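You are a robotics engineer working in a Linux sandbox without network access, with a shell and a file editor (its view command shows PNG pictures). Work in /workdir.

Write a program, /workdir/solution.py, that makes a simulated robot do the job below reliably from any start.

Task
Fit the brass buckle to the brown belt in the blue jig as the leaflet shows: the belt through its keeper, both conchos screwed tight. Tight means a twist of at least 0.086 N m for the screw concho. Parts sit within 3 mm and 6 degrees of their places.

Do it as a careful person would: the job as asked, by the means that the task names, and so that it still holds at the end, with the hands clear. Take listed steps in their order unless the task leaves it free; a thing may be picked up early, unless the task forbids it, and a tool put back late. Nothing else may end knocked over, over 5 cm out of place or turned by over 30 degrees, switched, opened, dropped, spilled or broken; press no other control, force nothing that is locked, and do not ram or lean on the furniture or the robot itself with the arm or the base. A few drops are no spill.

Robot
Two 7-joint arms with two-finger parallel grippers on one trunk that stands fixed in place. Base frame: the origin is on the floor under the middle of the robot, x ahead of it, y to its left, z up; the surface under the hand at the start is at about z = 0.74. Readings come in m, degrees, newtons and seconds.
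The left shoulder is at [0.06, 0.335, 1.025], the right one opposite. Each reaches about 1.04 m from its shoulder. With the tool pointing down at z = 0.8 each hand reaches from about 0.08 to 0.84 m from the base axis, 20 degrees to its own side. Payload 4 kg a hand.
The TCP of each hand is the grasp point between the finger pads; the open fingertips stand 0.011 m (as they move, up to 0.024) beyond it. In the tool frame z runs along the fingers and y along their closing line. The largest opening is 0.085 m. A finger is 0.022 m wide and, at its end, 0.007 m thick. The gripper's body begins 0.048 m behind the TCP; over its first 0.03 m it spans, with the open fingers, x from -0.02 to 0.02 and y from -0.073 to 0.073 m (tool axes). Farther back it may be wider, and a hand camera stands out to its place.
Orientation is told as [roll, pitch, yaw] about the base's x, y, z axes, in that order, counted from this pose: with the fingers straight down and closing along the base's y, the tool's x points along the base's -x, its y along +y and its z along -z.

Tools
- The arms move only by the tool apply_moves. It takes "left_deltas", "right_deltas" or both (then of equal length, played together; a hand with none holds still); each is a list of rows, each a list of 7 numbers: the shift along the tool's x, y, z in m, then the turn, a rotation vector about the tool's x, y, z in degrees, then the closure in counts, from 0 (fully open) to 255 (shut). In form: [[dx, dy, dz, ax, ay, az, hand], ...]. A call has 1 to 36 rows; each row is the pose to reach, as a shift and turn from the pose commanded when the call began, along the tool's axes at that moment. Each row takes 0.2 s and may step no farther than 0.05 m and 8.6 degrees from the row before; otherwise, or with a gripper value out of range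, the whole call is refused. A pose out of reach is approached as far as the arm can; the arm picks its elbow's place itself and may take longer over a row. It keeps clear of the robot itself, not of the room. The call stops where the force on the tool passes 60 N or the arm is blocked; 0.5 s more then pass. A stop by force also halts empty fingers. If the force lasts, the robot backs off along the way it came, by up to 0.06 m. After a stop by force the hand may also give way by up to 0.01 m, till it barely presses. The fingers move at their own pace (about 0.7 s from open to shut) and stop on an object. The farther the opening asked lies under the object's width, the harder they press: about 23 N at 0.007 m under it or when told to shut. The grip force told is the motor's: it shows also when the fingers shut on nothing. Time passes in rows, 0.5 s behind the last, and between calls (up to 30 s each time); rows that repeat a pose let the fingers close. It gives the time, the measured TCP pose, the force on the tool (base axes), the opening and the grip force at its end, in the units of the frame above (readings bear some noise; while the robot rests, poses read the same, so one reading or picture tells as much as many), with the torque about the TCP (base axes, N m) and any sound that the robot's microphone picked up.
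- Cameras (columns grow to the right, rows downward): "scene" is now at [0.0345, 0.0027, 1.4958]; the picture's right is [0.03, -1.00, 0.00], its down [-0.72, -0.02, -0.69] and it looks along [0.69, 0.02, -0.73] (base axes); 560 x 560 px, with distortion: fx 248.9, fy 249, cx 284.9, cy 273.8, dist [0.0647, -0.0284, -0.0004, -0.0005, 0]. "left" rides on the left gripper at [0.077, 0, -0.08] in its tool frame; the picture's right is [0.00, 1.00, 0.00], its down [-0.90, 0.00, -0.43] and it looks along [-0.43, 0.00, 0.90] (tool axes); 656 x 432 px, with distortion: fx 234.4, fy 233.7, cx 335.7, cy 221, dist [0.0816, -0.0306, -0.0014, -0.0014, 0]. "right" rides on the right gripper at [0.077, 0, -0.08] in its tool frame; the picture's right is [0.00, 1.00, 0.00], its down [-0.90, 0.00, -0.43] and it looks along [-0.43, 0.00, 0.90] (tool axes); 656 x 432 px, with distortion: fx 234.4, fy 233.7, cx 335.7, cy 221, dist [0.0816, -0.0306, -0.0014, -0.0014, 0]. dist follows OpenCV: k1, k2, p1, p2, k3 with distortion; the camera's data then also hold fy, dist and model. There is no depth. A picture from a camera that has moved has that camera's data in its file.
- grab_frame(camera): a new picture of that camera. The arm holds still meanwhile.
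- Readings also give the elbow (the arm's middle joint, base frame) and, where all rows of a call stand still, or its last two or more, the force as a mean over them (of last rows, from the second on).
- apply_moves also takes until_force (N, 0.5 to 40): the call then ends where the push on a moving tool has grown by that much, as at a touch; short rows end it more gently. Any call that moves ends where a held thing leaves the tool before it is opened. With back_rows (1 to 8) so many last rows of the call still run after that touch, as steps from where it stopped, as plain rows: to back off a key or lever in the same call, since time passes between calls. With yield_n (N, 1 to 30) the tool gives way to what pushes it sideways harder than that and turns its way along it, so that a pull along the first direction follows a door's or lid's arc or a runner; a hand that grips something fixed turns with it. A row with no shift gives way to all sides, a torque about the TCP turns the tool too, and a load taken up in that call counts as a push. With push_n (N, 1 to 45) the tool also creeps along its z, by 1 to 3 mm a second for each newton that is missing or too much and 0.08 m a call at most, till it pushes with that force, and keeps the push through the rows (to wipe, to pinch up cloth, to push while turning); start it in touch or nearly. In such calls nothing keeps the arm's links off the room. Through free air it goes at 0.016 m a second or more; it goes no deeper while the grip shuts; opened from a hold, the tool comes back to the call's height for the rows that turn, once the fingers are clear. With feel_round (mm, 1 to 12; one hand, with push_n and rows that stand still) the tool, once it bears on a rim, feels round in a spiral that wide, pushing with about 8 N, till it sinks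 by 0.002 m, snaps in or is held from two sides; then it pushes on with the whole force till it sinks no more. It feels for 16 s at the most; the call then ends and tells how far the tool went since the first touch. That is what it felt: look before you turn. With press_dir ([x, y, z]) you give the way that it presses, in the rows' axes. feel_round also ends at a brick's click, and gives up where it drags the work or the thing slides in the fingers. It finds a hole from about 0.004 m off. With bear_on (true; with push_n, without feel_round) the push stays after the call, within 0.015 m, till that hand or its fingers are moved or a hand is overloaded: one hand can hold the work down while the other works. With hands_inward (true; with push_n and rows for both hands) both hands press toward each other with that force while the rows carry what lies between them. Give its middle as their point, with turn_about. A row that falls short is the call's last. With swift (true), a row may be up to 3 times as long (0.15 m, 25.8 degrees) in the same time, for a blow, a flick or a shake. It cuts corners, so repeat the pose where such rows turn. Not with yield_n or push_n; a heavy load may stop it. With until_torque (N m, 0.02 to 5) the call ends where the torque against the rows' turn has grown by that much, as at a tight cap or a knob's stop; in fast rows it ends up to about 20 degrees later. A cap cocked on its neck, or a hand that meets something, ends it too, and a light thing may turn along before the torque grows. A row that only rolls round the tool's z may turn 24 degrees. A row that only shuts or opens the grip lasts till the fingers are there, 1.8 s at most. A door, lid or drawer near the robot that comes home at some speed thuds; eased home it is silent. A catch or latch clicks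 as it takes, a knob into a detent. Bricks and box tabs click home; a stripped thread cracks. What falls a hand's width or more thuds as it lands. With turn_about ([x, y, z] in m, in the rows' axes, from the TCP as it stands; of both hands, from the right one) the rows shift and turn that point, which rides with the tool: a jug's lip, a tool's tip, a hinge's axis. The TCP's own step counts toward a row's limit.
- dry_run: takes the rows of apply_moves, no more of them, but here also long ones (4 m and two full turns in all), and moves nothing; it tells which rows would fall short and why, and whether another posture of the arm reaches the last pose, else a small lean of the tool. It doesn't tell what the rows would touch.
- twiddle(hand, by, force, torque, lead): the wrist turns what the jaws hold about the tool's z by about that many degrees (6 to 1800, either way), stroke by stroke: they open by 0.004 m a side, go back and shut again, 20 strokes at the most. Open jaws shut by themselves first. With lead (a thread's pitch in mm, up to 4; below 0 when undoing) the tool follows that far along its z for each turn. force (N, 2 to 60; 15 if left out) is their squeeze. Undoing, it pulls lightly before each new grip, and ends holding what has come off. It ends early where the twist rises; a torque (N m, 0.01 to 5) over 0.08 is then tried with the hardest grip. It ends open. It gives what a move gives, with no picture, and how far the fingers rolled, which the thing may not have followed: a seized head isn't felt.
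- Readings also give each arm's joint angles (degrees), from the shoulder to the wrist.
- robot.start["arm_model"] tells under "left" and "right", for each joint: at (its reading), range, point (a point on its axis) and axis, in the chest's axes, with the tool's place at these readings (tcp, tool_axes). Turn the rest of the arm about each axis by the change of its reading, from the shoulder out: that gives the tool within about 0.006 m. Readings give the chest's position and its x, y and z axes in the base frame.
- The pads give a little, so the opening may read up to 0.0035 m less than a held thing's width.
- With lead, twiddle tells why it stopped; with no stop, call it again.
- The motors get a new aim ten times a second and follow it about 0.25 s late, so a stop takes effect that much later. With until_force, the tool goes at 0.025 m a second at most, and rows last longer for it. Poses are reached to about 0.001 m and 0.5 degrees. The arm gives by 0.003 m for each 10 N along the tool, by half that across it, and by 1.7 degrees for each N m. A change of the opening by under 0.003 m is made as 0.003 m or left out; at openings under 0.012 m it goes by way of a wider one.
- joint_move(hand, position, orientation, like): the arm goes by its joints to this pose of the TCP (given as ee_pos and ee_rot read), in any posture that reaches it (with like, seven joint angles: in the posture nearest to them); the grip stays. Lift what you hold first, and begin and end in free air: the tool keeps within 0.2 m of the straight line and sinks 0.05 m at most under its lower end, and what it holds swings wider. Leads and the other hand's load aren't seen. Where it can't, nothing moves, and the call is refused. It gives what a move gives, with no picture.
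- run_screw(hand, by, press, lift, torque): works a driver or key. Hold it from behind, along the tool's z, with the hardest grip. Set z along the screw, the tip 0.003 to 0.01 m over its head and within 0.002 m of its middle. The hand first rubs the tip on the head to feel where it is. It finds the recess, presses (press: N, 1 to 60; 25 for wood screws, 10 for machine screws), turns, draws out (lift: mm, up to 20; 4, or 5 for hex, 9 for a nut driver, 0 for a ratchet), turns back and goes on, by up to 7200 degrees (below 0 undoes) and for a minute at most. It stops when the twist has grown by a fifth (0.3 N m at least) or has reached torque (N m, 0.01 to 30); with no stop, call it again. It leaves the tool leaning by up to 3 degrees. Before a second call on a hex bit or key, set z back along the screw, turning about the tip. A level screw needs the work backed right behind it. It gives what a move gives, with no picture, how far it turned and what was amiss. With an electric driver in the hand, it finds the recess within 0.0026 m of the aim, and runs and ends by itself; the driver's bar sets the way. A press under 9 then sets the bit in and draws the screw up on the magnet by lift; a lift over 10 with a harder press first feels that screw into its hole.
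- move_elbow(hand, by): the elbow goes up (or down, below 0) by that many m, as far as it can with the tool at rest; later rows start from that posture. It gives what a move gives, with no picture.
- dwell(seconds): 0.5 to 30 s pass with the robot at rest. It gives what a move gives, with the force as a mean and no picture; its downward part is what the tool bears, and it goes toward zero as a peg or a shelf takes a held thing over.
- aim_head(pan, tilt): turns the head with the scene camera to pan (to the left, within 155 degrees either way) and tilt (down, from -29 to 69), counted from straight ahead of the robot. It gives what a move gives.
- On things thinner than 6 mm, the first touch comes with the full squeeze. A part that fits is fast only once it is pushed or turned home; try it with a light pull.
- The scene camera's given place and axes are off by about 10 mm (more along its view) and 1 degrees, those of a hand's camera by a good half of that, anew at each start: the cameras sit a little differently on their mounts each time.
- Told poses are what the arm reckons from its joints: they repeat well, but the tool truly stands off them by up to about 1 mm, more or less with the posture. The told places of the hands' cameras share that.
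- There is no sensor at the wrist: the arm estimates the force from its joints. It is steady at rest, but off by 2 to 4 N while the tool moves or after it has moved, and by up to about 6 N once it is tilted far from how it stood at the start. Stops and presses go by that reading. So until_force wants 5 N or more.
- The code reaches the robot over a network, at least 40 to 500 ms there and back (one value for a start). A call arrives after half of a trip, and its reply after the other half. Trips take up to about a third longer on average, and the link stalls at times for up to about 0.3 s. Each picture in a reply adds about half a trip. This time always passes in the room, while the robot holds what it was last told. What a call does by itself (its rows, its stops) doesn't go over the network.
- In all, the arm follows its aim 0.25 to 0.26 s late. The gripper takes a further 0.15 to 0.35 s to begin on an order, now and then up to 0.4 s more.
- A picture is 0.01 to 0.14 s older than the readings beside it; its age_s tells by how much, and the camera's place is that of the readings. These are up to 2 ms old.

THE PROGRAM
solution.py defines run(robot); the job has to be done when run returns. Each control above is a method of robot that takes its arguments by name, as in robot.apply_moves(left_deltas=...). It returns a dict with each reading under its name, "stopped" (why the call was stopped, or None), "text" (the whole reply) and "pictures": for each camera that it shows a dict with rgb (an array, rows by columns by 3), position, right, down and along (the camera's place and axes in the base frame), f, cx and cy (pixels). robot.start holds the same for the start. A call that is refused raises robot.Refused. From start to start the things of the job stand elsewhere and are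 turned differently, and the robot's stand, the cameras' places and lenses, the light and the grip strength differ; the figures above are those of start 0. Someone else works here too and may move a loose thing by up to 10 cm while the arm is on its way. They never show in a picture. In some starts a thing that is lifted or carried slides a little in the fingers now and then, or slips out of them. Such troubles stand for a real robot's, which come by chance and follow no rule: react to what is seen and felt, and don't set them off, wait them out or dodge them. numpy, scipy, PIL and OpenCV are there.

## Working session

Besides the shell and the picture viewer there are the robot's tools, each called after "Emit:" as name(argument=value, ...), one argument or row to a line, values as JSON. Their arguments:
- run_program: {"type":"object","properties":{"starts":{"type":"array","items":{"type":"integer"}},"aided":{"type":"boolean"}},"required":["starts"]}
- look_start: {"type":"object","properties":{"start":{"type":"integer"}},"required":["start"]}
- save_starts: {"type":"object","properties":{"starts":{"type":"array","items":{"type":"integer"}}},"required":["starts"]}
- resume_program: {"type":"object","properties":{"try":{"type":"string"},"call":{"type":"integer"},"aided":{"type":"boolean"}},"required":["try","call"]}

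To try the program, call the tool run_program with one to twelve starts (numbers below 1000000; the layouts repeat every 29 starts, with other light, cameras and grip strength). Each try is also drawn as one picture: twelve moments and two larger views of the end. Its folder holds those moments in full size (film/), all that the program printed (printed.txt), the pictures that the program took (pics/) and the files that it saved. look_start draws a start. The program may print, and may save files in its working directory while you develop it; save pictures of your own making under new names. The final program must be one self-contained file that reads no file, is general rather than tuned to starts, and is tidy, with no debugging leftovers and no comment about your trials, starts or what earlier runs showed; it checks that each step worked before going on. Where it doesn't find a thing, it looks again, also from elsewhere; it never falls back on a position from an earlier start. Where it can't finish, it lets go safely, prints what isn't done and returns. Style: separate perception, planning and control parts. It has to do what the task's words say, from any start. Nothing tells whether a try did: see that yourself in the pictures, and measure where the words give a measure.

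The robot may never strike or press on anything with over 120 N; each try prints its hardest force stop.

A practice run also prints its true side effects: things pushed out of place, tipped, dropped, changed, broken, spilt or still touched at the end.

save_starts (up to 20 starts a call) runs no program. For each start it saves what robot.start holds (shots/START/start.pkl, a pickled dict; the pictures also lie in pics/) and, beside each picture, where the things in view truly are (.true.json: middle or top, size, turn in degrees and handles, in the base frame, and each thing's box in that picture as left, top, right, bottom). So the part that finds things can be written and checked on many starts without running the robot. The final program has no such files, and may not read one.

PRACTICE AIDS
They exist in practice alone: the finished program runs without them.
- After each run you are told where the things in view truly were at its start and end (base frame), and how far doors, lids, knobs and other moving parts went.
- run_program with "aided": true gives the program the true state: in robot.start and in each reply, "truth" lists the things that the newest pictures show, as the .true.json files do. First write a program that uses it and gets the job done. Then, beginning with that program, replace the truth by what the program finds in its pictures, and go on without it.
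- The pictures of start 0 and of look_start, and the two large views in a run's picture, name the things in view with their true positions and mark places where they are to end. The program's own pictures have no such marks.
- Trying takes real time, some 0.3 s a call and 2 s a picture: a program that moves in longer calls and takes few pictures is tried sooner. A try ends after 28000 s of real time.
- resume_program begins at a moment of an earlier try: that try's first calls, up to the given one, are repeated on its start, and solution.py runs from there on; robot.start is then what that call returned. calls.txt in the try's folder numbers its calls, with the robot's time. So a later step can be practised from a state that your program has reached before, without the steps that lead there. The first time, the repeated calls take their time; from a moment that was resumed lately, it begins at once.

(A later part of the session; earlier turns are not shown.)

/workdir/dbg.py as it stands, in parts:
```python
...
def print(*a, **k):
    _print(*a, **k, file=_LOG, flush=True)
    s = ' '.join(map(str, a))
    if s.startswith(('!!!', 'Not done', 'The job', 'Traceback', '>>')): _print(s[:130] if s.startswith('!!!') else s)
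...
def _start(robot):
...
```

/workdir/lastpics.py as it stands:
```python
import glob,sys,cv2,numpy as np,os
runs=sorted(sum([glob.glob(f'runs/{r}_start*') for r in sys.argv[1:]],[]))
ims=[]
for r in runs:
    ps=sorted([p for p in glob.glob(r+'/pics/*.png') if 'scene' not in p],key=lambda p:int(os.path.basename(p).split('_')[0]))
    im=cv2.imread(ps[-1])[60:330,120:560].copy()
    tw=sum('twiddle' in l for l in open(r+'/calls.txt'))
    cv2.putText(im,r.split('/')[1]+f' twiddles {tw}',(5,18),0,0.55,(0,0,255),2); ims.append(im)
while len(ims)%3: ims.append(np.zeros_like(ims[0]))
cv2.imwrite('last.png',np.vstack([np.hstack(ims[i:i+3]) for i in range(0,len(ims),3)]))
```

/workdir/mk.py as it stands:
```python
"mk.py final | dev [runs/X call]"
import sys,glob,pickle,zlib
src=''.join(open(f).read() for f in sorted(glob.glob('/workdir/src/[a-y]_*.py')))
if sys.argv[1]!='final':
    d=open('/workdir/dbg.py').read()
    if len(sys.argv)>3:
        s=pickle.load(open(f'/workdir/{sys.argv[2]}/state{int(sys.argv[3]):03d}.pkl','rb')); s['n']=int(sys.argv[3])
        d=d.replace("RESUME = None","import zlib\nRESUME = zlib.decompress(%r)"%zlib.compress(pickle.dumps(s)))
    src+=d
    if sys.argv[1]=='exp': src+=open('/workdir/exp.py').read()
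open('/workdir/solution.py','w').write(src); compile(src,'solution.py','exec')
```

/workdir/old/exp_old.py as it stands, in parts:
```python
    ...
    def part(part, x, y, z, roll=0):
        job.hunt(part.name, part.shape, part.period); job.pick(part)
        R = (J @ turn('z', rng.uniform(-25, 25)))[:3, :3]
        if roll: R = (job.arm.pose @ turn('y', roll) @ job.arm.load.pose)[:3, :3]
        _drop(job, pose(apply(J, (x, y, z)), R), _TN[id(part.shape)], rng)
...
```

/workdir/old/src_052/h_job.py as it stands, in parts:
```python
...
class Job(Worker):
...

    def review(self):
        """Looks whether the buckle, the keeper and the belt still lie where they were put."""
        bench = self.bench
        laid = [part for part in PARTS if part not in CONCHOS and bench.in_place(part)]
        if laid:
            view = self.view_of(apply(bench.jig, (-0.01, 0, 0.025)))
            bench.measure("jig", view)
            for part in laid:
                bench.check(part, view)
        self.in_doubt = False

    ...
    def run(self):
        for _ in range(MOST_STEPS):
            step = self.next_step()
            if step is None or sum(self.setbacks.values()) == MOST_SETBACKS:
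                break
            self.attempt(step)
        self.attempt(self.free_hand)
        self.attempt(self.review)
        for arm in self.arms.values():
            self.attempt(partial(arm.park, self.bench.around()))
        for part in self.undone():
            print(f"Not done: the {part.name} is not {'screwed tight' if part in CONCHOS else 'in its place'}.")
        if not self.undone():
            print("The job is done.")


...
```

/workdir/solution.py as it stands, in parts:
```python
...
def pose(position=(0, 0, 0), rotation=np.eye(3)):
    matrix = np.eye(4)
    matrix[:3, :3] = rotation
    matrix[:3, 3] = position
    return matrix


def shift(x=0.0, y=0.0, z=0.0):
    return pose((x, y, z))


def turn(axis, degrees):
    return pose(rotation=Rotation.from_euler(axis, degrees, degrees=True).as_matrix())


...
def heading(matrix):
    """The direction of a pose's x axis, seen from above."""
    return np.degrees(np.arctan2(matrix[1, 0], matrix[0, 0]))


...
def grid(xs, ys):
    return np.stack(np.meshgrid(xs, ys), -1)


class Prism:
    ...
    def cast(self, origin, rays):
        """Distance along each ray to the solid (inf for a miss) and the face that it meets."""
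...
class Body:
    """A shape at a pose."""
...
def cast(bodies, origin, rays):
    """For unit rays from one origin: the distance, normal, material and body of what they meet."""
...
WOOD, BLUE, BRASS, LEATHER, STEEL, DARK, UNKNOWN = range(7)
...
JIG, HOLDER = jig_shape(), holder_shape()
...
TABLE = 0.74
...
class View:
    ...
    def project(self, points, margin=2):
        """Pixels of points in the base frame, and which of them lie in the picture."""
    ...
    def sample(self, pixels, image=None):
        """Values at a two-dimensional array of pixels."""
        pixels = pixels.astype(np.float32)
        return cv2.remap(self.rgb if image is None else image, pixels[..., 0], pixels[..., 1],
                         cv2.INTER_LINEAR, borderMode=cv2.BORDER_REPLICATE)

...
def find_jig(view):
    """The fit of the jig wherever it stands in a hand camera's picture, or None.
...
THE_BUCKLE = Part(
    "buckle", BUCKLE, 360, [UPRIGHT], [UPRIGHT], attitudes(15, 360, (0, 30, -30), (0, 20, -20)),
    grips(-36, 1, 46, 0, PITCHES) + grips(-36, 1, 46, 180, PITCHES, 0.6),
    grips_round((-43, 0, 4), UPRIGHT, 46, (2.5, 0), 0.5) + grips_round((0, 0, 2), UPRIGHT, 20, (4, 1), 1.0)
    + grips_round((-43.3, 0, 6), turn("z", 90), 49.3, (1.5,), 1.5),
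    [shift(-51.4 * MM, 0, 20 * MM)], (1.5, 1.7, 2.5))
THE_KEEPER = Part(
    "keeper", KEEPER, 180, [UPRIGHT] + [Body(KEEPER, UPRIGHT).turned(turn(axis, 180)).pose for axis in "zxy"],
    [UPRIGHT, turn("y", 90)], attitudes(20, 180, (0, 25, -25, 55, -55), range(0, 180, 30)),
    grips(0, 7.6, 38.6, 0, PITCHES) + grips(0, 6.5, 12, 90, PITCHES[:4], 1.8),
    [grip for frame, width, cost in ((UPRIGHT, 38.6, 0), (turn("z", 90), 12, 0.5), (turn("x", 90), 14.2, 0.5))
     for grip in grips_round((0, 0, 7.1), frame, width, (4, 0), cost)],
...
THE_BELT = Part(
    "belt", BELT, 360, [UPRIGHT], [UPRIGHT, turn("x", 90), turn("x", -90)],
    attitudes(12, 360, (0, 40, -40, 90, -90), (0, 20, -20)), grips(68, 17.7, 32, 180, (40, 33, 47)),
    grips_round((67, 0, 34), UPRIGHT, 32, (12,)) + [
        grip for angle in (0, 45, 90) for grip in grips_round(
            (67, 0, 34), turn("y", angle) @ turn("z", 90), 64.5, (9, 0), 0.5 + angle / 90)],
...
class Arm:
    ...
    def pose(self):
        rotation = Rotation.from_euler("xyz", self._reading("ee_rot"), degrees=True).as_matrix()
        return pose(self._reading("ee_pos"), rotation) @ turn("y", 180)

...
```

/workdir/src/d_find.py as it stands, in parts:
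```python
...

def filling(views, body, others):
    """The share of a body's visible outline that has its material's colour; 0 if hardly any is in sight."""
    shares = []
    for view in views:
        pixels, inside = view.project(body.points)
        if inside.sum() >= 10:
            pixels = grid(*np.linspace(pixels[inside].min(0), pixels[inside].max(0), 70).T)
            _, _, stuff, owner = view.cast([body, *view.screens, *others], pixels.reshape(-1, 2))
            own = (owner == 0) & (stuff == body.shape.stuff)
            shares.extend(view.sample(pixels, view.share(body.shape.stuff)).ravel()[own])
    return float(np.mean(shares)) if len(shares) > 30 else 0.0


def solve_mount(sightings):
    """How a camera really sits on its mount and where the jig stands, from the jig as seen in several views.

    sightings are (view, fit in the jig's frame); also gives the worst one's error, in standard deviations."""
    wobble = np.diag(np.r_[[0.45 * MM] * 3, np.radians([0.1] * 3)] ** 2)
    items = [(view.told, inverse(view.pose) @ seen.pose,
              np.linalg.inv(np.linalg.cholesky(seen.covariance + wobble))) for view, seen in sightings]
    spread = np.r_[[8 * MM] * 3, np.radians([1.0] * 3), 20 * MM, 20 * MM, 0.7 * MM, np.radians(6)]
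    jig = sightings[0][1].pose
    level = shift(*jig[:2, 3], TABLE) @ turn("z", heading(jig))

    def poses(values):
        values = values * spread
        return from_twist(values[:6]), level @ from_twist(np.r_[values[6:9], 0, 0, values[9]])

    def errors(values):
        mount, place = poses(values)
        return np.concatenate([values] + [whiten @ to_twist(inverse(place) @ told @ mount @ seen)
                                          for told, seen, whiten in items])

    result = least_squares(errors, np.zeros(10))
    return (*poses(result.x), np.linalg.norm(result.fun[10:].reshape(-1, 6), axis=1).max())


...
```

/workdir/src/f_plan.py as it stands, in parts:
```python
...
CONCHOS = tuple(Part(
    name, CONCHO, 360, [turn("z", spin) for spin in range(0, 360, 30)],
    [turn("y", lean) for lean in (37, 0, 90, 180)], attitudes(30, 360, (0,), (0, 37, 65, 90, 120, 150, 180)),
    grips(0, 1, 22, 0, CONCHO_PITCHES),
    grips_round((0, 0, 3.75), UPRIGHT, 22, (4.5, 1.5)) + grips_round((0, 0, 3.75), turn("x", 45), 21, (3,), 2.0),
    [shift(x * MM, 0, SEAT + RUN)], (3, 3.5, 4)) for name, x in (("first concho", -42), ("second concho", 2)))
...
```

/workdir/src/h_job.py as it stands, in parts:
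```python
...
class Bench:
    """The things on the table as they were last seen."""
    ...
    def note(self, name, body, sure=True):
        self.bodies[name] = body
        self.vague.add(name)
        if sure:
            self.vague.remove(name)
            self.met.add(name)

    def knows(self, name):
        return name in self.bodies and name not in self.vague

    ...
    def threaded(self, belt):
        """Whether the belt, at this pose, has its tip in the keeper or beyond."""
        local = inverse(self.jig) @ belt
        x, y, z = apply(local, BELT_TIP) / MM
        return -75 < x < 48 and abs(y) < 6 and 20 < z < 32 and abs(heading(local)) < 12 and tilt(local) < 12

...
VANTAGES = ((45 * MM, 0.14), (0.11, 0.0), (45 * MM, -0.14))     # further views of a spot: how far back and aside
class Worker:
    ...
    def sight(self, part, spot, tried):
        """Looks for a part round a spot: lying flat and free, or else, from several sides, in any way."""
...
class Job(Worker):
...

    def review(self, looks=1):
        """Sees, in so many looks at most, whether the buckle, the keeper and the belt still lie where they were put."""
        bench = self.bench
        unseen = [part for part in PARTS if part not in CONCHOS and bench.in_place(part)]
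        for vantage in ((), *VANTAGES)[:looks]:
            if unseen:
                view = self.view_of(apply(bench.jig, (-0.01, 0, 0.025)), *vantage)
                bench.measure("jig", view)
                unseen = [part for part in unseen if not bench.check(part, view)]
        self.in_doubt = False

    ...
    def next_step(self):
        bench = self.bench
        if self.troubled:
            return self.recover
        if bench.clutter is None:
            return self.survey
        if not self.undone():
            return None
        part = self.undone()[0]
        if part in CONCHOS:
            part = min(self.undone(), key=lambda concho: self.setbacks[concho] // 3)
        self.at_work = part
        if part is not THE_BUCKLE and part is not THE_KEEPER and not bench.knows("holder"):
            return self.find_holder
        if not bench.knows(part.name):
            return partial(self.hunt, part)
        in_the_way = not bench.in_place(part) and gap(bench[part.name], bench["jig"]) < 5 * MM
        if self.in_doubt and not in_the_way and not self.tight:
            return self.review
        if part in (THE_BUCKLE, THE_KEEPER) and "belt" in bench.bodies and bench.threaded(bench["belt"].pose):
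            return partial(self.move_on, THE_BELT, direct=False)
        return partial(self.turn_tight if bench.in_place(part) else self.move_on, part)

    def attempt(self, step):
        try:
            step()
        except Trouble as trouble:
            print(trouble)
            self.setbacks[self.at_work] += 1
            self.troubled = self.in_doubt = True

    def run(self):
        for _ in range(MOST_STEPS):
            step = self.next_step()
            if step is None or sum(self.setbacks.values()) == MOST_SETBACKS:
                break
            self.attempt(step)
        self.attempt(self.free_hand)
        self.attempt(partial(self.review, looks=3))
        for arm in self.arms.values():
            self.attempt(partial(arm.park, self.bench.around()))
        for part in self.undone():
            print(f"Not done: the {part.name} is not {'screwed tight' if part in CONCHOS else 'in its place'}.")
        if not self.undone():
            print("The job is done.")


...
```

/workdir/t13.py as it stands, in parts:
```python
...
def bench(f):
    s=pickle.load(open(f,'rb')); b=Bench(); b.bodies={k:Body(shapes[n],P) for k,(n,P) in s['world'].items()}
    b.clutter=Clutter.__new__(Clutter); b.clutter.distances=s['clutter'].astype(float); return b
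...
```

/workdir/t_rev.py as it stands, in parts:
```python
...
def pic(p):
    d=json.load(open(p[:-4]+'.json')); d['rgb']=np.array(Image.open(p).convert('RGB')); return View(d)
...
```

View /workdir/m.png

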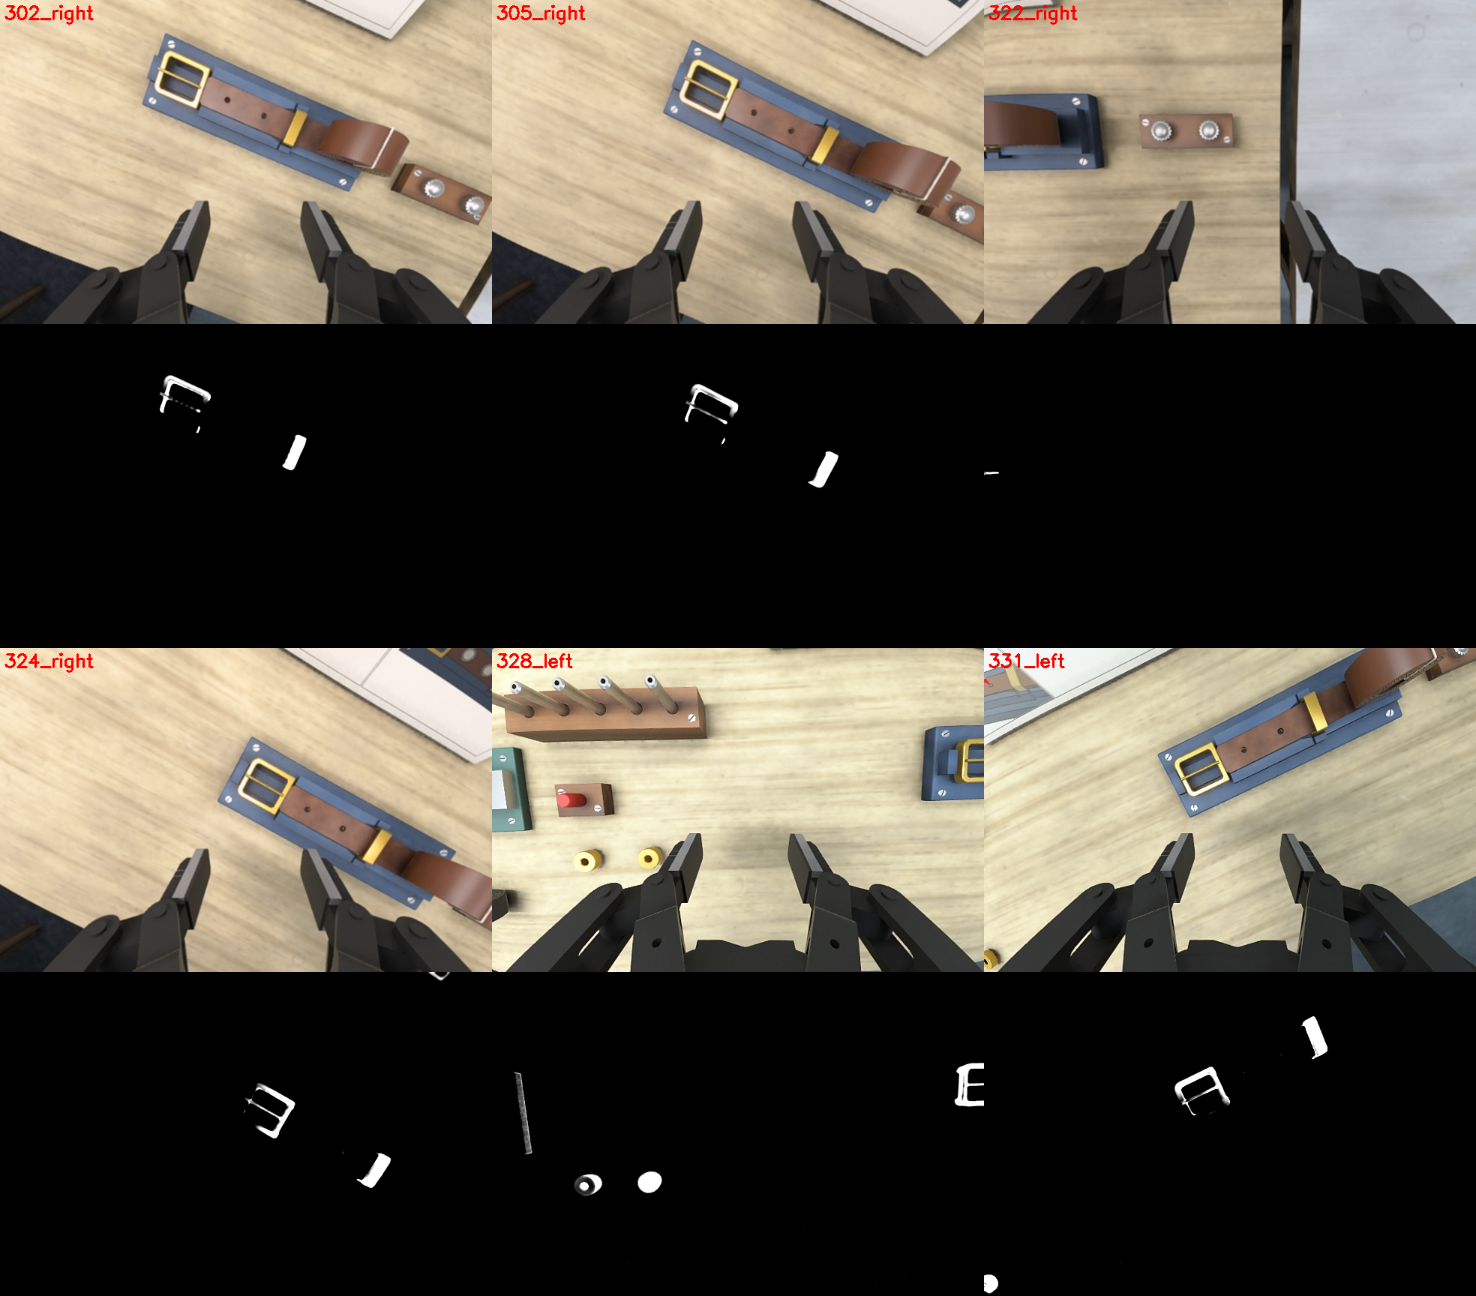

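```bash
cd /workdir && python3 - <<'E'
p='src/d_find.py'; s=open(p).read()
old=s[s.index("def filling("):s.index("def solve_mount(")]
new='''def filling(views, body, others):
    """The share of a body's visible outline that has its material's colour; 0 if hardly any is in sight.

    Glare makes brass look like the table, so that colour counts too where the jig hides the table."""
    shares = []
    for view in views:
        pixels, inside = view.project(body.points)
        if inside.sum() >= 10:
            pixels = grid(*np.linspace(pixels[inside].min(0), pixels[inside].max(0), 70).T)
            _, _, stuff, owner = view.cast([body, *view.screens, *others], pixels.reshape(-1, 2))
            share = view.sample(pixels, view.share(body.shape.stuff)).ravel()
            if body.shape.stuff == BRASS:
                before_jig = view.cast(others, pixels.reshape(-1, 2))[2] == BLUE
                share = np.maximum(share, before_jig * view.sample(pixels, view.share(WOOD)).ravel())
            shares.extend(share[(owner == 0) & (stuff == body.shape.stuff)])
    return float(np.mean(shares)) if len(shares) > 30 else 0.0


'''
open(p,'w').write(s.replace(old,new))
p='src/h_job.py'; s=open(p).read()
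s=s.replace('''    def review(self, looks=1):
        """Sees, in so many looks at most, whether the buckle, the keeper and the belt still lie where they were put."""
''','''    def review(self):
        """Looks, from several sides if need be, whether the buckle, the keeper and the belt still lie right."""
''').replace("for vantage in ((), *VANTAGES)[:looks]:","for vantage in ((), *VANTAGES):").replace("self.attempt(partial(self.review, looks=3))","self.attempt(self.review)")
old='''        if part in (THE_BUCKLE, THE_KEEPER) and "belt" in bench.bodies and bench.threaded(bench["belt"].pose):
            return partial(self.move_on, THE_BELT, direct=False)
'''
assert old in s
s=s.replace(old,'')
old2='''        if not bench.knows(part.name):
            return partial(self.hunt, part)
'''
assert s.count(old2)==1
s=s.replace(old2,'''        if part in (THE_BUCKLE, THE_KEEPER) and "belt" in bench.bodies and bench.threaded(bench["belt"].pose):
            return partial(self.draw_out if bench.knows("belt") else self.hunt, THE_BELT)
'''.replace("self.draw_out if bench.knows(\"belt\") else self.hunt, THE_BELT)","self.move_on, THE_BELT, False) if bench.knows(\"belt\") else partial(self.hunt, THE_BELT)")+old2)
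open(p,'w').write(s)
E
python3 mk.py final && diff final_057.py solution.py; awk 'length>120' solution.py; python3 unused.py; python3 t_3005.py | grep buckle
cat > t_neg.py <<'E'
from t_rev import *
# empty jig: brass parts must not be confirmed at home
for r in ['runs/057_start3005','runs/057_start3000','runs/054_start2002','runs/054_start2008']:
    for p in sorted(glob.glob(r+'/pics/0[123]*_[lr]*t.png'))[:10:3]:
        v=pic(p); f=find_jig(v)
        if not f: continue
        J=shift(*f.pose[:2,3],TABLE)@turn('z',heading(f.pose)); v.pose=J@inverse(f.pose)@v.pose
        print(p[5:],[round(filling([v],Body(q.shape,J@q.track[-1]),[Body(JIG,J)]),2) for q in (THE_BUCKLE,THE_KEEPER)])
E
python3 t_neg.py
```

```text
671c671,673
<     """The share of a body's visible outline that has its material's colour; 0 if hardly any is in sight."""
---
>     """The share of a body's visible outline that has its material's colour; 0 if hardly any is in sight.
> 
>     Glare makes brass look like the table, so that colour counts too where the jig hides the table."""
678,679c680,684
<             own = (owner == 0) & (stuff == body.shape.stuff)
<             shares.extend(view.sample(pixels, view.share(body.shape.stuff)).ravel()[own])
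---
>             share = view.sample(pixels, view.share(body.shape.stuff)).ravel()
>             if body.shape.stuff == BRASS:
>                 before_jig = view.cast(others, pixels.reshape(-1, 2))[2] == BLUE
>                 share = np.maximum(share, before_jig * view.sample(pixels, view.share(WOOD)).ravel())
>             shares.extend(share[(owner == 0) & (stuff == body.shape.stuff)])
2038,2039c2043,2044
<     def review(self, looks=1):
<         """Sees, in so many looks at most, whether the buckle, the keeper and the belt still lie where they were put."""
---
>     def review(self):
>         """Looks, from several sides if need be, whether the buckle, the keeper and the belt still lie right."""
2042c2047
<         for vantage in ((), *VANTAGES)[:looks]:
---
>         for vantage in ((), *VANTAGES):
2066a2072,2073
>         if part in (THE_BUCKLE, THE_KEEPER) and "belt" in bench.bodies and bench.threaded(bench["belt"].pose):
>             return partial(self.move_on, THE_BELT, False) if bench.knows("belt") else partial(self.hunt, THE_BELT)
2072,2073d2078
<         if part in (THE_BUCKLE, THE_KEEPER) and "belt" in bench.bodies and bench.threaded(bench["belt"].pose):
<             return partial(self.move_on, THE_BELT, direct=False)
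2091c2096
<         self.attempt(partial(self.review, looks=3))
---
>         self.attempt(self.review)
['__call__', '__getitem__']
undefined []
302_right jig 0.97 buckle 0.72 0.79
305_right jig 0.97 buckle 0.69 0.78
324_right jig 0.92 buckle 0.55 0.79
331_left jig 0.99 buckle 0.68 0.85
057_start3005/pics/010_right.png [0.0, 0.0]
057_start3005/pics/019_right.png [0.0, 0.0]
057_start3005/pics/030_left.png [0.0, 0.0]
057_start3005/pics/039_left.png [0.21, 0.0]
057_start3000/pics/011_right.png [0.0, 0.0]
057_start3000/pics/020_right.png [0.0, 0.0]
057_start3000/pics/030_left.png [0.0, 0.0]
057_start3000/pics/039_left.png [0.0, 0.0]
054_start2002/pics/011_right.png [0.0, 0.0]
054_start2002/pics/020_right.png [0.0, 0.0]
054_start2002/pics/030_left.png [0.0, 0.0]
054_start2002/pics/039_left.png [0.0, 0.0]
054_start2008/pics/011_right.png [0.0, 0.0]
054_start2008/pics/020_right.png [0.0, 0.0]
054_start2008/pics/031_left.png [0.0, 0.0]
```

```bash
cd /workdir && python3 - <<'E'
p='src/h_job.py'; s=open(p).read()
old='''            return partial(self.move_on, THE_BELT, False) if bench.knows("belt") else partial(self.hunt, THE_BELT)
'''
assert old in s
open(p,'w').write(s.replace(old,'''            draw_out = partial(self.move_on, THE_BELT, direct=False)
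            return draw_out if bench.knows("belt") else partial(self.hunt, THE_BELT)
'''))
E
python3 mk.py final && cp solution.py final_058.py && cp -r src old/src_058 && awk 'length>120' solution.py; python3 unused.py; grep -n "def next_step" -A28 solution.py
```

```text
['__call__', '__getitem__']
undefined []
2058:    def next_step(self):
2059-        bench = self.bench
2060-        if self.troubled:
2061-            return self.recover
2062-        if bench.clutter is None:
2063-            return self.survey
2064-        if not self.undone():
2065-            return None
2066-        part = self.undone()[0]
2067-        if part in CONCHOS:
2068-            part = min(self.undone(), key=lambda concho: self.setbacks[concho] // 3)
2069-        self.at_work = part
2070-        if part is not THE_BUCKLE and part is not THE_KEEPER and not bench.knows("holder"):
2071-            return self.find_holder
2072-        if part in (THE_BUCKLE, THE_KEEPER) and "belt" in bench.bodies and bench.threaded(bench["belt"].pose):
2073-            draw_out = partial(self.move_on, THE_BELT, direct=False)
2074-            return draw_out if bench.knows("belt") else partial(self.hunt, THE_BELT)
2075-        if not bench.knows(part.name):
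2076-            return partial(self.hunt, part)
2077-        in_the_way = not bench.in_place(part) and gap(bench[part.name], bench["jig"]) < 5 * MM
2078-        if self.in_doubt and not in_the_way and not self.tight:
2079-            return self.review
2080-        return partial(self.turn_tight if bench.in_place(part) else self.move_on, part)
2081-
2082-    def attempt(self, step):
2083-        try:
2084-            step()
2085-        except Trouble as trouble:
2086-            print(trouble)
```

Emit:
run_program(
  starts=[3005,4000,4001,4002,4003,4004,4005,4006,4007,4008,4020,4021],
  aided=false,
)

```text
start 3005: the program ran to its end; ended at 693 s after 244 calls; force stops 0; side effects: none; picture: runs/058_start3005/film.png
truly, at the start (base frame, m): brass buckle middle [0.655, 0.195, 0.744], turned 122.0 degrees; belt keeper middle [0.644, 0.064, 0.747], turned 139.0 degrees; drilled belt strap middle [0.563, -0.091, 0.773], turned -96.0 degrees; screw concho middle [0.755, -0.264, 0.758], turned -90.0 degrees; screw concho middle [0.755, -0.316, 0.758], turned -90.0 degrees; brass buckle prong middle [0.679, 0.157, 0.751], turned to -0.0 degrees (shut 0.0, open 75.0); thumb nut middle [0.655, 0.425, 0.747], turned -90.0 degrees; drive punch middle [0.82, 0.373, 0.782], turned -90.0 degrees
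truly, at the end (base frame, m): brass buckle middle [0.755, 0.001, 0.765], turned -89.0 degrees; belt keeper middle [0.755, -0.088, 0.769], turned -90.0 degrees; drilled belt strap middle [0.756, -0.08, 0.797], turned -90.0 degrees; screw concho middle [0.755, -0.009, 0.77], turned 39.0 degrees; screw concho middle [0.755, -0.053, 0.77], turned 47.0 degrees; thumb nut middle [0.655, 0.5, 0.747], turned -90.0 degrees; thumb nut middle [0.655, 0.425, 0.747], turned -90.0 degrees; stop pin middle [0.73, 0.495, 0.761], turned -90.0 degrees
truly, parts that move: brass buckle prong turns from 0 (shut) to 75 (open) degrees: -0 at the start, -0 to -0 on the way, -0 at the end
The job is done.

start 4000: the program ran to its end; ended at 884 s after 334 calls; force stops 0; side effects: none; picture: runs/058_start4000/film.png
truly, at the start (base frame, m): brass buckle middle [0.519, 0.154, 0.744], turned 27.0 degrees; belt keeper middle [0.606, 0.296, 0.747], turned -137.0 degrees; drilled belt strap middle [0.519, -0.058, 0.773], turned -59.0 degrees; screw concho middle [0.655, -0.164, 0.758], turned -90.0 degrees; screw concho middle [0.655, -0.216, 0.758], turned -90.0 degrees; brass buckle prong middle [0.48, 0.133, 0.751], turned to -0.0 degrees (shut 0.0, open 75.0); buckle leaflet middle [0.812, 0.157, 0.873], turned -84.0 degrees; thumb nut middle [0.555, 0.525, 0.747], turned -90.0 degrees; drive punch middle [0.72, 0.473, 0.782], turned -90.0 degrees; drive punch middle [0.72, 0.509, 0.782], turned -90.0 degrees
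truly, at the end (base frame, m): brass buckle middle [0.655, 0.102, 0.765], turned -90.0 degrees; belt keeper middle [0.655, 0.012, 0.769], turned 90.0 degrees; drilled belt strap middle [0.655, 0.019, 0.797], turned -90.0 degrees; screw concho middle [0.655, 0.092, 0.77], turned 16.0 degrees; screw concho middle [0.655, 0.048, 0.77], turned 38.0 degrees; thumb nut middle [0.555, 0.525, 0.747], turned -90.0 degrees; thumb nut middle [0.555, 0.6, 0.747], turned -90.0 degrees; stop pin middle [0.63, 0.595, 0.761], turned -90.0 degrees; drive punch middle [0.72, 0.545, 0.782], turned -90.0 degrees; drive punch middle [0.72, 0.581, 0.782], turned -90.0 degrees; drive punch middle [0.72, 0.509, 0.782], turned -90.0 degrees; drive punch middle [0.72, 0.617, 0.782], turned -90.0 degrees; drive punch middle [0.72, 0.473, 0.782], turned -90.0 degrees
truly, parts that move: brass buckle prong turns from 0 (shut) to 75 (open) degrees: -0 at the start, -0 to -0 on the way, -0 at the end
the keeper is no longer where it was seen
stopped in row 17 (left hand): the held thing left the tool; the commanded pose is now the measured one
stopped in row 6 (right hand): the held thing left the tool; the commanded pose is now the measured one
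stopped in row 15 (right hand): the held thing left the tool; the commanded pose is now the measured one
The job is done.

start 4001: the program ran to its end; ended at 680 s after 211 calls; force stops 0; side effects: none; picture: runs/058_start4001/film.png
truly, at the start (base frame, m): brass buckle middle [0.543, 0.163, 0.744], turned 130.0 degrees; belt keeper middle [0.782, 0.038, 0.747], turned 11.0 degrees; drilled belt strap middle [0.571, -0.073, 0.773], turned -85.0 degrees; screw concho middle [0.705, -0.164, 0.758], turned -90.0 degrees; screw concho middle [0.705, -0.216, 0.758], turned -90.0 degrees; brass buckle prong middle [0.572, 0.129, 0.751], turned to -0.0 degrees (shut 0.0, open 75.0)
truly, at the end (base frame, m): brass buckle middle [0.705, 0.102, 0.765], turned -90.0 degrees; belt keeper middle [0.706, 0.012, 0.769], turned -91.0 degrees; drilled belt strap middle [0.706, 0.02, 0.797], turned -89.0 degrees; screw concho middle [0.705, 0.092, 0.77], turned 42.0 degrees; screw concho middle [0.705, 0.048, 0.77], turned 1.0 degrees; thumb nut middle [0.605, 0.525, 0.747], turned -90.0 degrees; thumb nut middle [0.605, 0.6, 0.747], turned -90.0 degrees; stop pin middle [0.68, 0.595, 0.761], turned -90.0 degrees; drive punch middle [0.77, 0.545, 0.782], turned -90.0 degrees; drive punch middle [0.77, 0.581, 0.782], turned -90.0 degrees; drive punch middle [0.77, 0.509, 0.782], turned -90.0 degrees; drive punch middle [0.77, 0.617, 0.782], turned -90.0 degrees; drive punch middle [0.77, 0.473, 0.782], turned -90.0 degrees
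truly, parts that move: brass buckle prong turns from 0 (shut) to 75 (open) degrees: -0 at the start, -0 to -0 on the way, -0 at the end
The job is done.

start 4002: the program ran to its end; ended at 647 s after 198 calls; force stops 0; side effects: none; picture: runs/058_start4002/film.png
truly, at the start (base frame, m): brass buckle middle [0.561, 0.2, 0.744], turned -167.0 degrees; belt keeper middle [0.662, 0.275, 0.747], turned 11.0 degrees; drilled belt strap middle [0.511, -0.033, 0.773], turned -110.0 degrees; screw concho middle [0.705, -0.214, 0.758], turned -90.0 degrees; screw concho middle [0.705, -0.266, 0.758], turned -90.0 degrees; brass buckle prong middle [0.604, 0.21, 0.751], turned to -0.0 degrees (shut 0.0, open 75.0)
truly, at the end (base frame, m): brass buckle middle [0.705, 0.052, 0.765], turned -90.0 degrees; belt keeper middle [0.705, -0.038, 0.769], turned -91.0 degrees; drilled belt strap middle [0.705, -0.03, 0.797], turned -90.0 degrees; screw concho middle [0.705, 0.042, 0.77], turned 43.0 degrees; screw concho middle [0.705, -0.002, 0.77], turned 44.0 degrees; thumb nut middle [0.605, 0.55, 0.747], turned -90.0 degrees; thumb nut middle [0.605, 0.475, 0.747], turned -90.0 degrees; stop pin middle [0.68, 0.545, 0.761], turned -90.0 degrees; drive punch middle [0.77, 0.567, 0.782], turned -90.0 degrees; drive punch middle [0.77, 0.531, 0.782], turned -90.0 degrees; drive punch middle [0.77, 0.495, 0.782], turned -90.0 degrees; drive punch middle [0.77, 0.459, 0.782], turned -90.0 degrees
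truly, parts that move: brass buckle prong turns from 0 (shut) to 75 (open) degrees: -0 at the start, -0 to -0 on the way, -0 at the end
The job is done.

start 4003: the program ran to its end; ended at 852 s after 286 calls; force stops 0; side effects: none; picture: runs/058_start4003/film.png
truly, at the start (base frame, m): brass buckle middle [0.51, 0.247, 0.744], turned 137.0 degrees; belt keeper middle [0.571, 0.377, 0.747], turned 123.0 degrees; drilled belt strap middle [0.487, 0.053, 0.773], turned -107.0 degrees; screw concho middle [0.655, -0.114, 0.758], turned -90.0 degrees; screw concho middle [0.655, -0.166, 0.758], turned -90.0 degrees; brass buckle prong middle [0.543, 0.216, 0.751], turned to -0.0 degrees (shut 0.0, open 75.0); thumb nut middle [0.555, 0.575, 0.747], turned -90.0 degrees; drive punch middle [0.72, 0.523, 0.782], turned -90.0 degrees
truly, at the end (base frame, m): brass buckle middle [0.655, 0.152, 0.765], turned -90.0 degrees; belt keeper middle [0.655, 0.062, 0.769], turned 90.0 degrees; drilled belt strap middle [0.656, 0.07, 0.797], turned -89.0 degrees; screw concho middle [0.655, 0.142, 0.77], turned 174.0 degrees; thumb nut middle [0.555, 0.575, 0.747], turned -90.0 degrees; thumb nut middle [0.555, 0.65, 0.747], turned -90.0 degrees; stop pin middle [0.63, 0.645, 0.761], turned -90.0 degrees; drive punch middle [0.72, 0.559, 0.782], turned -90.0 degrees; drive punch middle [0.72, 0.595, 0.782], turned -90.0 degrees; drive punch middle [0.72, 0.667, 0.782], turned -90.0 degrees
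truly, parts that move: brass buckle prong turns from 0 (shut) to 75 (open) degrees: -0 at the start, -0 to -0 on the way, -0 at the end
stopped in row 14 (left hand): the held thing left the tool; the commanded pose is now the measured one
The job is done.

start 4004: the program ran to its end; ended at 612 s after 223 calls; force stops 0; side effects: none; picture: runs/058_start4004/film.png
truly, at the start (base frame, m): brass buckle middle [0.568, 0.056, 0.744], turned -41.0 degrees; belt keeper middle [0.718, 0.087, 0.747], turned 38.0 degrees; drilled belt strap middle [0.565, -0.249, 0.773], turned -111.0 degrees; screw concho middle [0.705, -0.314, 0.758], turned -90.0 degrees; screw concho middle [0.705, -0.366, 0.758], turned -90.0 degrees; brass buckle prong middle [0.535, 0.085, 0.751], turned to -0.0 degrees (shut 0.0, open 75.0); thumb nut middle [0.605, 0.375, 0.747], turned -90.0 degrees
truly, at the end (base frame, m): brass buckle middle [0.705, -0.048, 0.765], turned -89.0 degrees; belt keeper middle [0.705, -0.138, 0.769], turned 90.0 degrees; drilled belt strap middle [0.705, -0.13, 0.797], turned -89.0 degrees; screw concho middle [0.705, -0.058, 0.77], turned 38.0 degrees; screw concho middle [0.705, -0.102, 0.77], turned 32.0 degrees; thumb nut middle [0.605, 0.45, 0.747], turned -90.0 degrees; thumb nut middle [0.605, 0.375, 0.747], turned -90.0 degrees; stop pin middle [0.68, 0.445, 0.761], turned -90.0 degrees; drive punch middle [0.77, 0.467, 0.782], turned -90.0 degrees; drive punch middle [0.77, 0.431, 0.782], turned -90.0 degrees
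truly, parts that move: brass buckle prong turns from 0 (shut) to 75 (open) degrees: -0 at the start, -0 to -0 on the way, -0 at the end
stopped in row 4 (left hand): the held thing left the tool; the commanded pose is now the measured one
The job is done.

start 4005: the program ran to its end; ended at 657 s after 202 calls; force stops 0; side effects: none; picture: runs/058_start4005/film.png
truly, at the start (base frame, m): brass buckle middle [0.788, 0.283, 0.744], turned -172.0 degrees; belt keeper middle [0.583, 0.129, 0.747], turned 67.0 degrees; drilled belt strap middle [0.561, -0.13, 0.773], turned -124.0 degrees; screw concho middle [0.705, -0.214, 0.758], turned -90.0 degrees; screw concho middle [0.705, -0.266, 0.758], turned -90.0 degrees; thumb nut middle [0.605, 0.475, 0.747], turned -90.0 degrees; drive punch middle [0.77, 0.423, 0.782], turned -90.0 degrees; drive punch middle [0.77, 0.459, 0.782], turned -90.0 degrees; brass buckle prong middle [0.832, 0.289, 0.751], turned to -0.0 degrees (shut 0.0, open 75.0)
truly, at the end (base frame, m): brass buckle middle [0.705, 0.052, 0.765], turned -90.0 degrees; belt keeper middle [0.705, -0.038, 0.769], turned 90.0 degrees; drilled belt strap middle [0.705, -0.03, 0.797], turned -90.0 degrees; thumb nut middle [0.605, 0.55, 0.747], turned -90.0 degrees; thumb nut middle [0.605, 0.475, 0.747], turned -90.0 degrees; stop pin middle [0.68, 0.545, 0.761], turned -90.0 degrees; drive punch middle [0.77, 0.567, 0.782], turned -90.0 degrees; drive punch middle [0.77, 0.531, 0.782], turned -90.0 degrees; drive punch middle [0.77, 0.459, 0.782], turned -90.0 degrees; drive punch middle [0.77, 0.423, 0.782], turned -90.0 degrees
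truly, parts that move: brass buckle prong turns from 0 (shut) to 75 (open) degrees: -0 at the start, -0 to -0 on the way, -0 at the end
The job is done.

start 4006: the program ran to its end; ended at 786 s after 266 calls; force stops 0; side effects: none; picture: runs/058_start4006/film.png
truly, at the start (base frame, m): brass buckle middle [0.537, 0.115, 0.744], turned -80.0 degrees; belt keeper middle [0.79, -0.019, 0.747], turned -94.0 degrees; drilled belt strap middle [0.547, -0.123, 0.773], turned -123.0 degrees; screw concho middle [0.705, -0.214, 0.758], turned -90.0 degrees; screw concho middle [0.705, -0.266, 0.758], turned -90.0 degrees; brass buckle prong middle [0.529, 0.159, 0.751], turned to -0.0 degrees (shut 0.0, open 75.0)
truly, at the end (base frame, m): brass buckle middle [0.705, 0.052, 0.765], turned -90.0 degrees; belt keeper middle [0.705, -0.038, 0.769], turned 90.0 degrees; drilled belt strap middle [0.705, -0.03, 0.797], turned -90.0 degrees; screw concho middle [0.705, 0.042, 0.77], turned 35.0 degrees; screw concho middle [0.705, -0.002, 0.77], turned 33.0 degrees; thumb nut middle [0.605, 0.55, 0.747], turned -90.0 degrees; thumb nut middle [0.605, 0.475, 0.747], turned -90.0 degrees
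truly, parts that move: brass buckle prong turns from 0 (shut) to 75 (open) degrees: -0 at the start, -0 to -0 on the way, -0 at the end
the keeper could not be lined up
stopped in row 21 (right hand): the held thing left the tool; the commanded pose is now the measured one
stopped in row 10 (right hand): the held thing left the tool; the commanded pose is now the measured one
The job is done.

start 4007: the program ran to its end; ended at 649 s after 211 calls; force stops 0; side effects: none; picture: runs/058_start4007/film.png
truly, at the start (base frame, m): brass buckle middle [0.642, 0.261, 0.744], turned -13.0 degrees; belt keeper middle [0.592, 0.013, 0.747], turned -21.0 degrees; drilled belt strap middle [0.606, -0.135, 0.773], turned -88.0 degrees; screw concho middle [0.705, -0.164, 0.758], turned -90.0 degrees; screw concho middle [0.705, -0.216, 0.758], turned -90.0 degrees; brass buckle prong middle [0.598, 0.271, 0.751], turned to -0.0 degrees (shut 0.0, open 75.0)
truly, at the end (base frame, m): brass buckle middle [0.705, 0.102, 0.765], turned -90.0 degrees; belt keeper middle [0.705, 0.012, 0.769], turned -90.0 degrees; drilled belt strap middle [0.706, 0.02, 0.797], turned -90.0 degrees; screw concho middle [0.705, 0.092, 0.77], turned 47.0 degrees; screw concho middle [0.705, 0.048, 0.77], turned 44.0 degrees; thumb nut middle [0.605, 0.525, 0.747], turned -90.0 degrees; thumb nut middle [0.605, 0.6, 0.747], turned -90.0 degrees; stop pin middle [0.68, 0.595, 0.761], turned -90.0 degrees; drive punch middle [0.77, 0.545, 0.782], turned -90.0 degrees; drive punch middle [0.77, 0.581, 0.782], turned -90.0 degrees; drive punch middle [0.77, 0.509, 0.782], turned -90.0 degrees; drive punch middle [0.77, 0.617, 0.782], turned -90.0 degrees; drive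 punch middle [0.77, 0.473, 0.782], turned -90.0 degrees
truly, parts that move: brass buckle prong turns from 0 (shut) to 75 (open) degrees: -0 at the start, -0 to -0 on the way, -0 at the end
The job is done.

start 4008: the program ran to its end; ended at 678 s after 226 calls; force stops 0; side effects: none; picture: runs/058_start4008/film.png
truly, at the start (base frame, m): brass buckle middle [0.582, 0.287, 0.744], turned -28.0 degrees; belt keeper middle [0.714, 0.263, 0.747], turned 82.0 degrees; drilled belt strap middle [0.637, 0.077, 0.773], turned -73.0 degrees; screw concho middle [0.755, -0.164, 0.758], turned -90.0 degrees; screw concho middle [0.755, -0.216, 0.758], turned -90.0 degrees; brass buckle prong middle [0.543, 0.308, 0.751], turned to -0.0 degrees (shut 0.0, open 75.0); thumb nut middle [0.655, 0.525, 0.747], turned -90.0 degrees
truly, at the end (base frame, m): brass buckle middle [0.755, 0.102, 0.765], turned -89.0 degrees; belt keeper middle [0.755, 0.012, 0.769], turned -90.0 degrees; drilled belt strap middle [0.755, 0.02, 0.797], turned -90.0 degrees; screw concho middle [0.755, 0.092, 0.77], turned 24.0 degrees; screw concho middle [0.755, 0.048, 0.77], turned 21.0 degrees; thumb nut middle [0.655, 0.525, 0.747], turned -90.0 degrees; thumb nut middle [0.655, 0.6, 0.747], turned -90.0 degrees; stop pin middle [0.73, 0.595, 0.761], turned -90.0 degrees
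truly, parts that move: brass buckle prong turns from 0 (shut) to 75 (open) degrees: -0 at the start, -0 to -0 on the way, -0 at the end
The job is done.

start 4020: the program ran to its end; ended at 660 s after 232 calls; force stops 0; side effects: none; picture: runs/058_start4020/film.png
truly, at the start (base frame, m): brass buckle middle [0.655, 0.195, 0.744], turned 122.0 degrees; belt keeper middle [0.644, 0.064, 0.747], turned 139.0 degrees; drilled belt strap middle [0.563, -0.091, 0.773], turned -96.0 degrees; screw concho middle [0.755, -0.264, 0.758], turned -90.0 degrees; screw concho middle [0.755, -0.316, 0.758], turned -90.0 degrees; brass buckle prong middle [0.679, 0.157, 0.751], turned to -0.0 degrees (shut 0.0, open 75.0)
truly, at the end (base frame, m): brass buckle middle [0.755, 0.002, 0.765], turned -90.0 degrees; belt keeper middle [0.755, -0.088, 0.769], turned -90.0 degrees; drilled belt strap middle [0.755, -0.08, 0.797], turned -90.0 degrees; screw concho middle [0.755, -0.008, 0.77], turned -4.0 degrees; screw concho middle [0.755, -0.052, 0.77], turned 38.0 degrees; thumb nut middle [0.655, 0.5, 0.747], turned -90.0 degrees; thumb nut middle [0.655, 0.425, 0.747], turned -90.0 degrees; stop pin middle [0.73, 0.495, 0.761], turned -90.0 degrees
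truly, parts that move: brass buckle prong turns from 0 (shut) to 75 (open) degrees: -0 at the start, -0 to -0 on the way, -0 at the end
The job is done.

start 4021: the program ran to its end; ended at 593 s after 211 calls; force stops 0; side effects: none; picture: runs/058_start4021/film.png
truly, at the start (base frame, m): brass buckle middle [0.69, 0.305, 0.744], turned 77.0 degrees; belt keeper middle [0.569, 0.106, 0.747], turned -12.0 degrees; drilled belt strap middle [0.602, -0.082, 0.773], turned -97.0 degrees; screw concho middle [0.755, -0.214, 0.758], turned -90.0 degrees; screw concho middle [0.755, -0.266, 0.758], turned -90.0 degrees; brass buckle prong middle [0.68, 0.262, 0.751], turned to -0.0 degrees (shut 0.0, open 75.0); thumb nut middle [0.655, 0.475, 0.747], turned -90.0 degrees; drive punch middle [0.82, 0.423, 0.782], turned -90.0 degrees
truly, at the end (base frame, m): brass buckle middle [0.755, 0.052, 0.765], turned -90.0 degrees; belt keeper middle [0.755, -0.038, 0.769], turned 90.0 degrees; drilled belt strap middle [0.755, -0.029, 0.797], turned -90.0 degrees; thumb nut middle [0.655, 0.55, 0.747], turned -90.0 degrees; thumb nut middle [0.655, 0.475, 0.747], turned -90.0 degrees
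truly, parts that move: brass buckle prong turns from 0 (shut) to 75 (open) degrees: -0 at the start, -0 to -0 on the way, -0 at the end
The job is done.
```

```bash
cd /workdir && python3 lastpics.py 058 && cp last.png last058.png
```

```text
(no output)
```

View /workdir/last058.png

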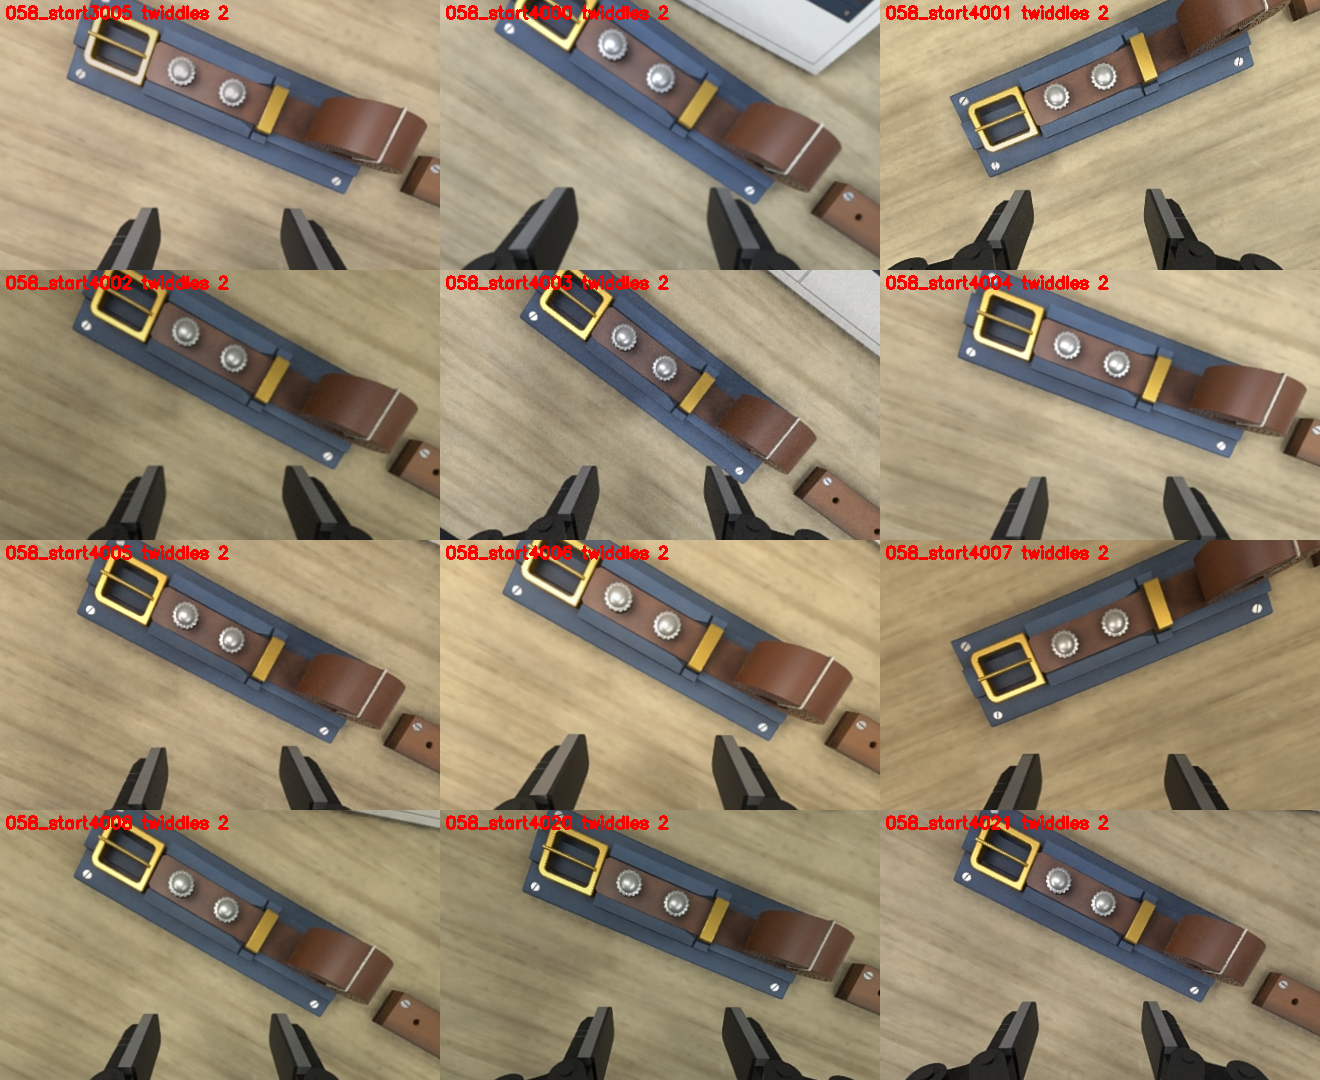

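```bash
cd /workdir && grep "STEP" runs/055_start2003/log.txt | sed -n 1,14p && cat > exp.py <<'E'

def run(robot):
    job = _start(robot)
    real, n = Bench.check, Counter()
    def check(self, part, view):
        ok = real(self, part, view); n[part.name] += 1
        _print(part.name, n[part.name], ok)
        if part is THE_BUCKLE and n[part.name] <= 4:
            self.note(part.name, self[part.name], sure=False); return False
        return ok
    Bench.check = check
    try:
        for _ in range(14):
            step = job.next_step(); f = getattr(step, 'func', step)
            _print('step', f.__name__, *[p.name for p in getattr(step, 'args', ())])
            if getattr(step, 'args', (None,))[0] in CONCHOS: break
            job.attempt(step)
    except Exception: _print(traceback.format_exc()[-600:])
E
C=$(grep "STEP.*review" runs/055_start2003/log.txt | head -1 | sed 's/.*call \([0-9]*\).*/\1/'); echo CALL $C; python3 mk.py exp runs/055_start2003 $C
```

```text
=== STEP after call 0: survey
=== STEP after call 27: hunt buckle
=== STEP after call 29: move_on buckle
=== STEP after call 48: hunt keeper
=== STEP after call 51: move_on keeper
=== STEP after call 73: find_holder
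=== STEP after call 76: hunt belt
=== STEP after call 78: move_on belt
=== STEP after call 105: review
=== STEP after call 108: move_on first concho
=== STEP after call 130: turn_tight first concho
=== STEP after call 151: move_on second concho
=== STEP after call 174: turn_tight second concho
=== STEP after call 195: None
CALL 105
```

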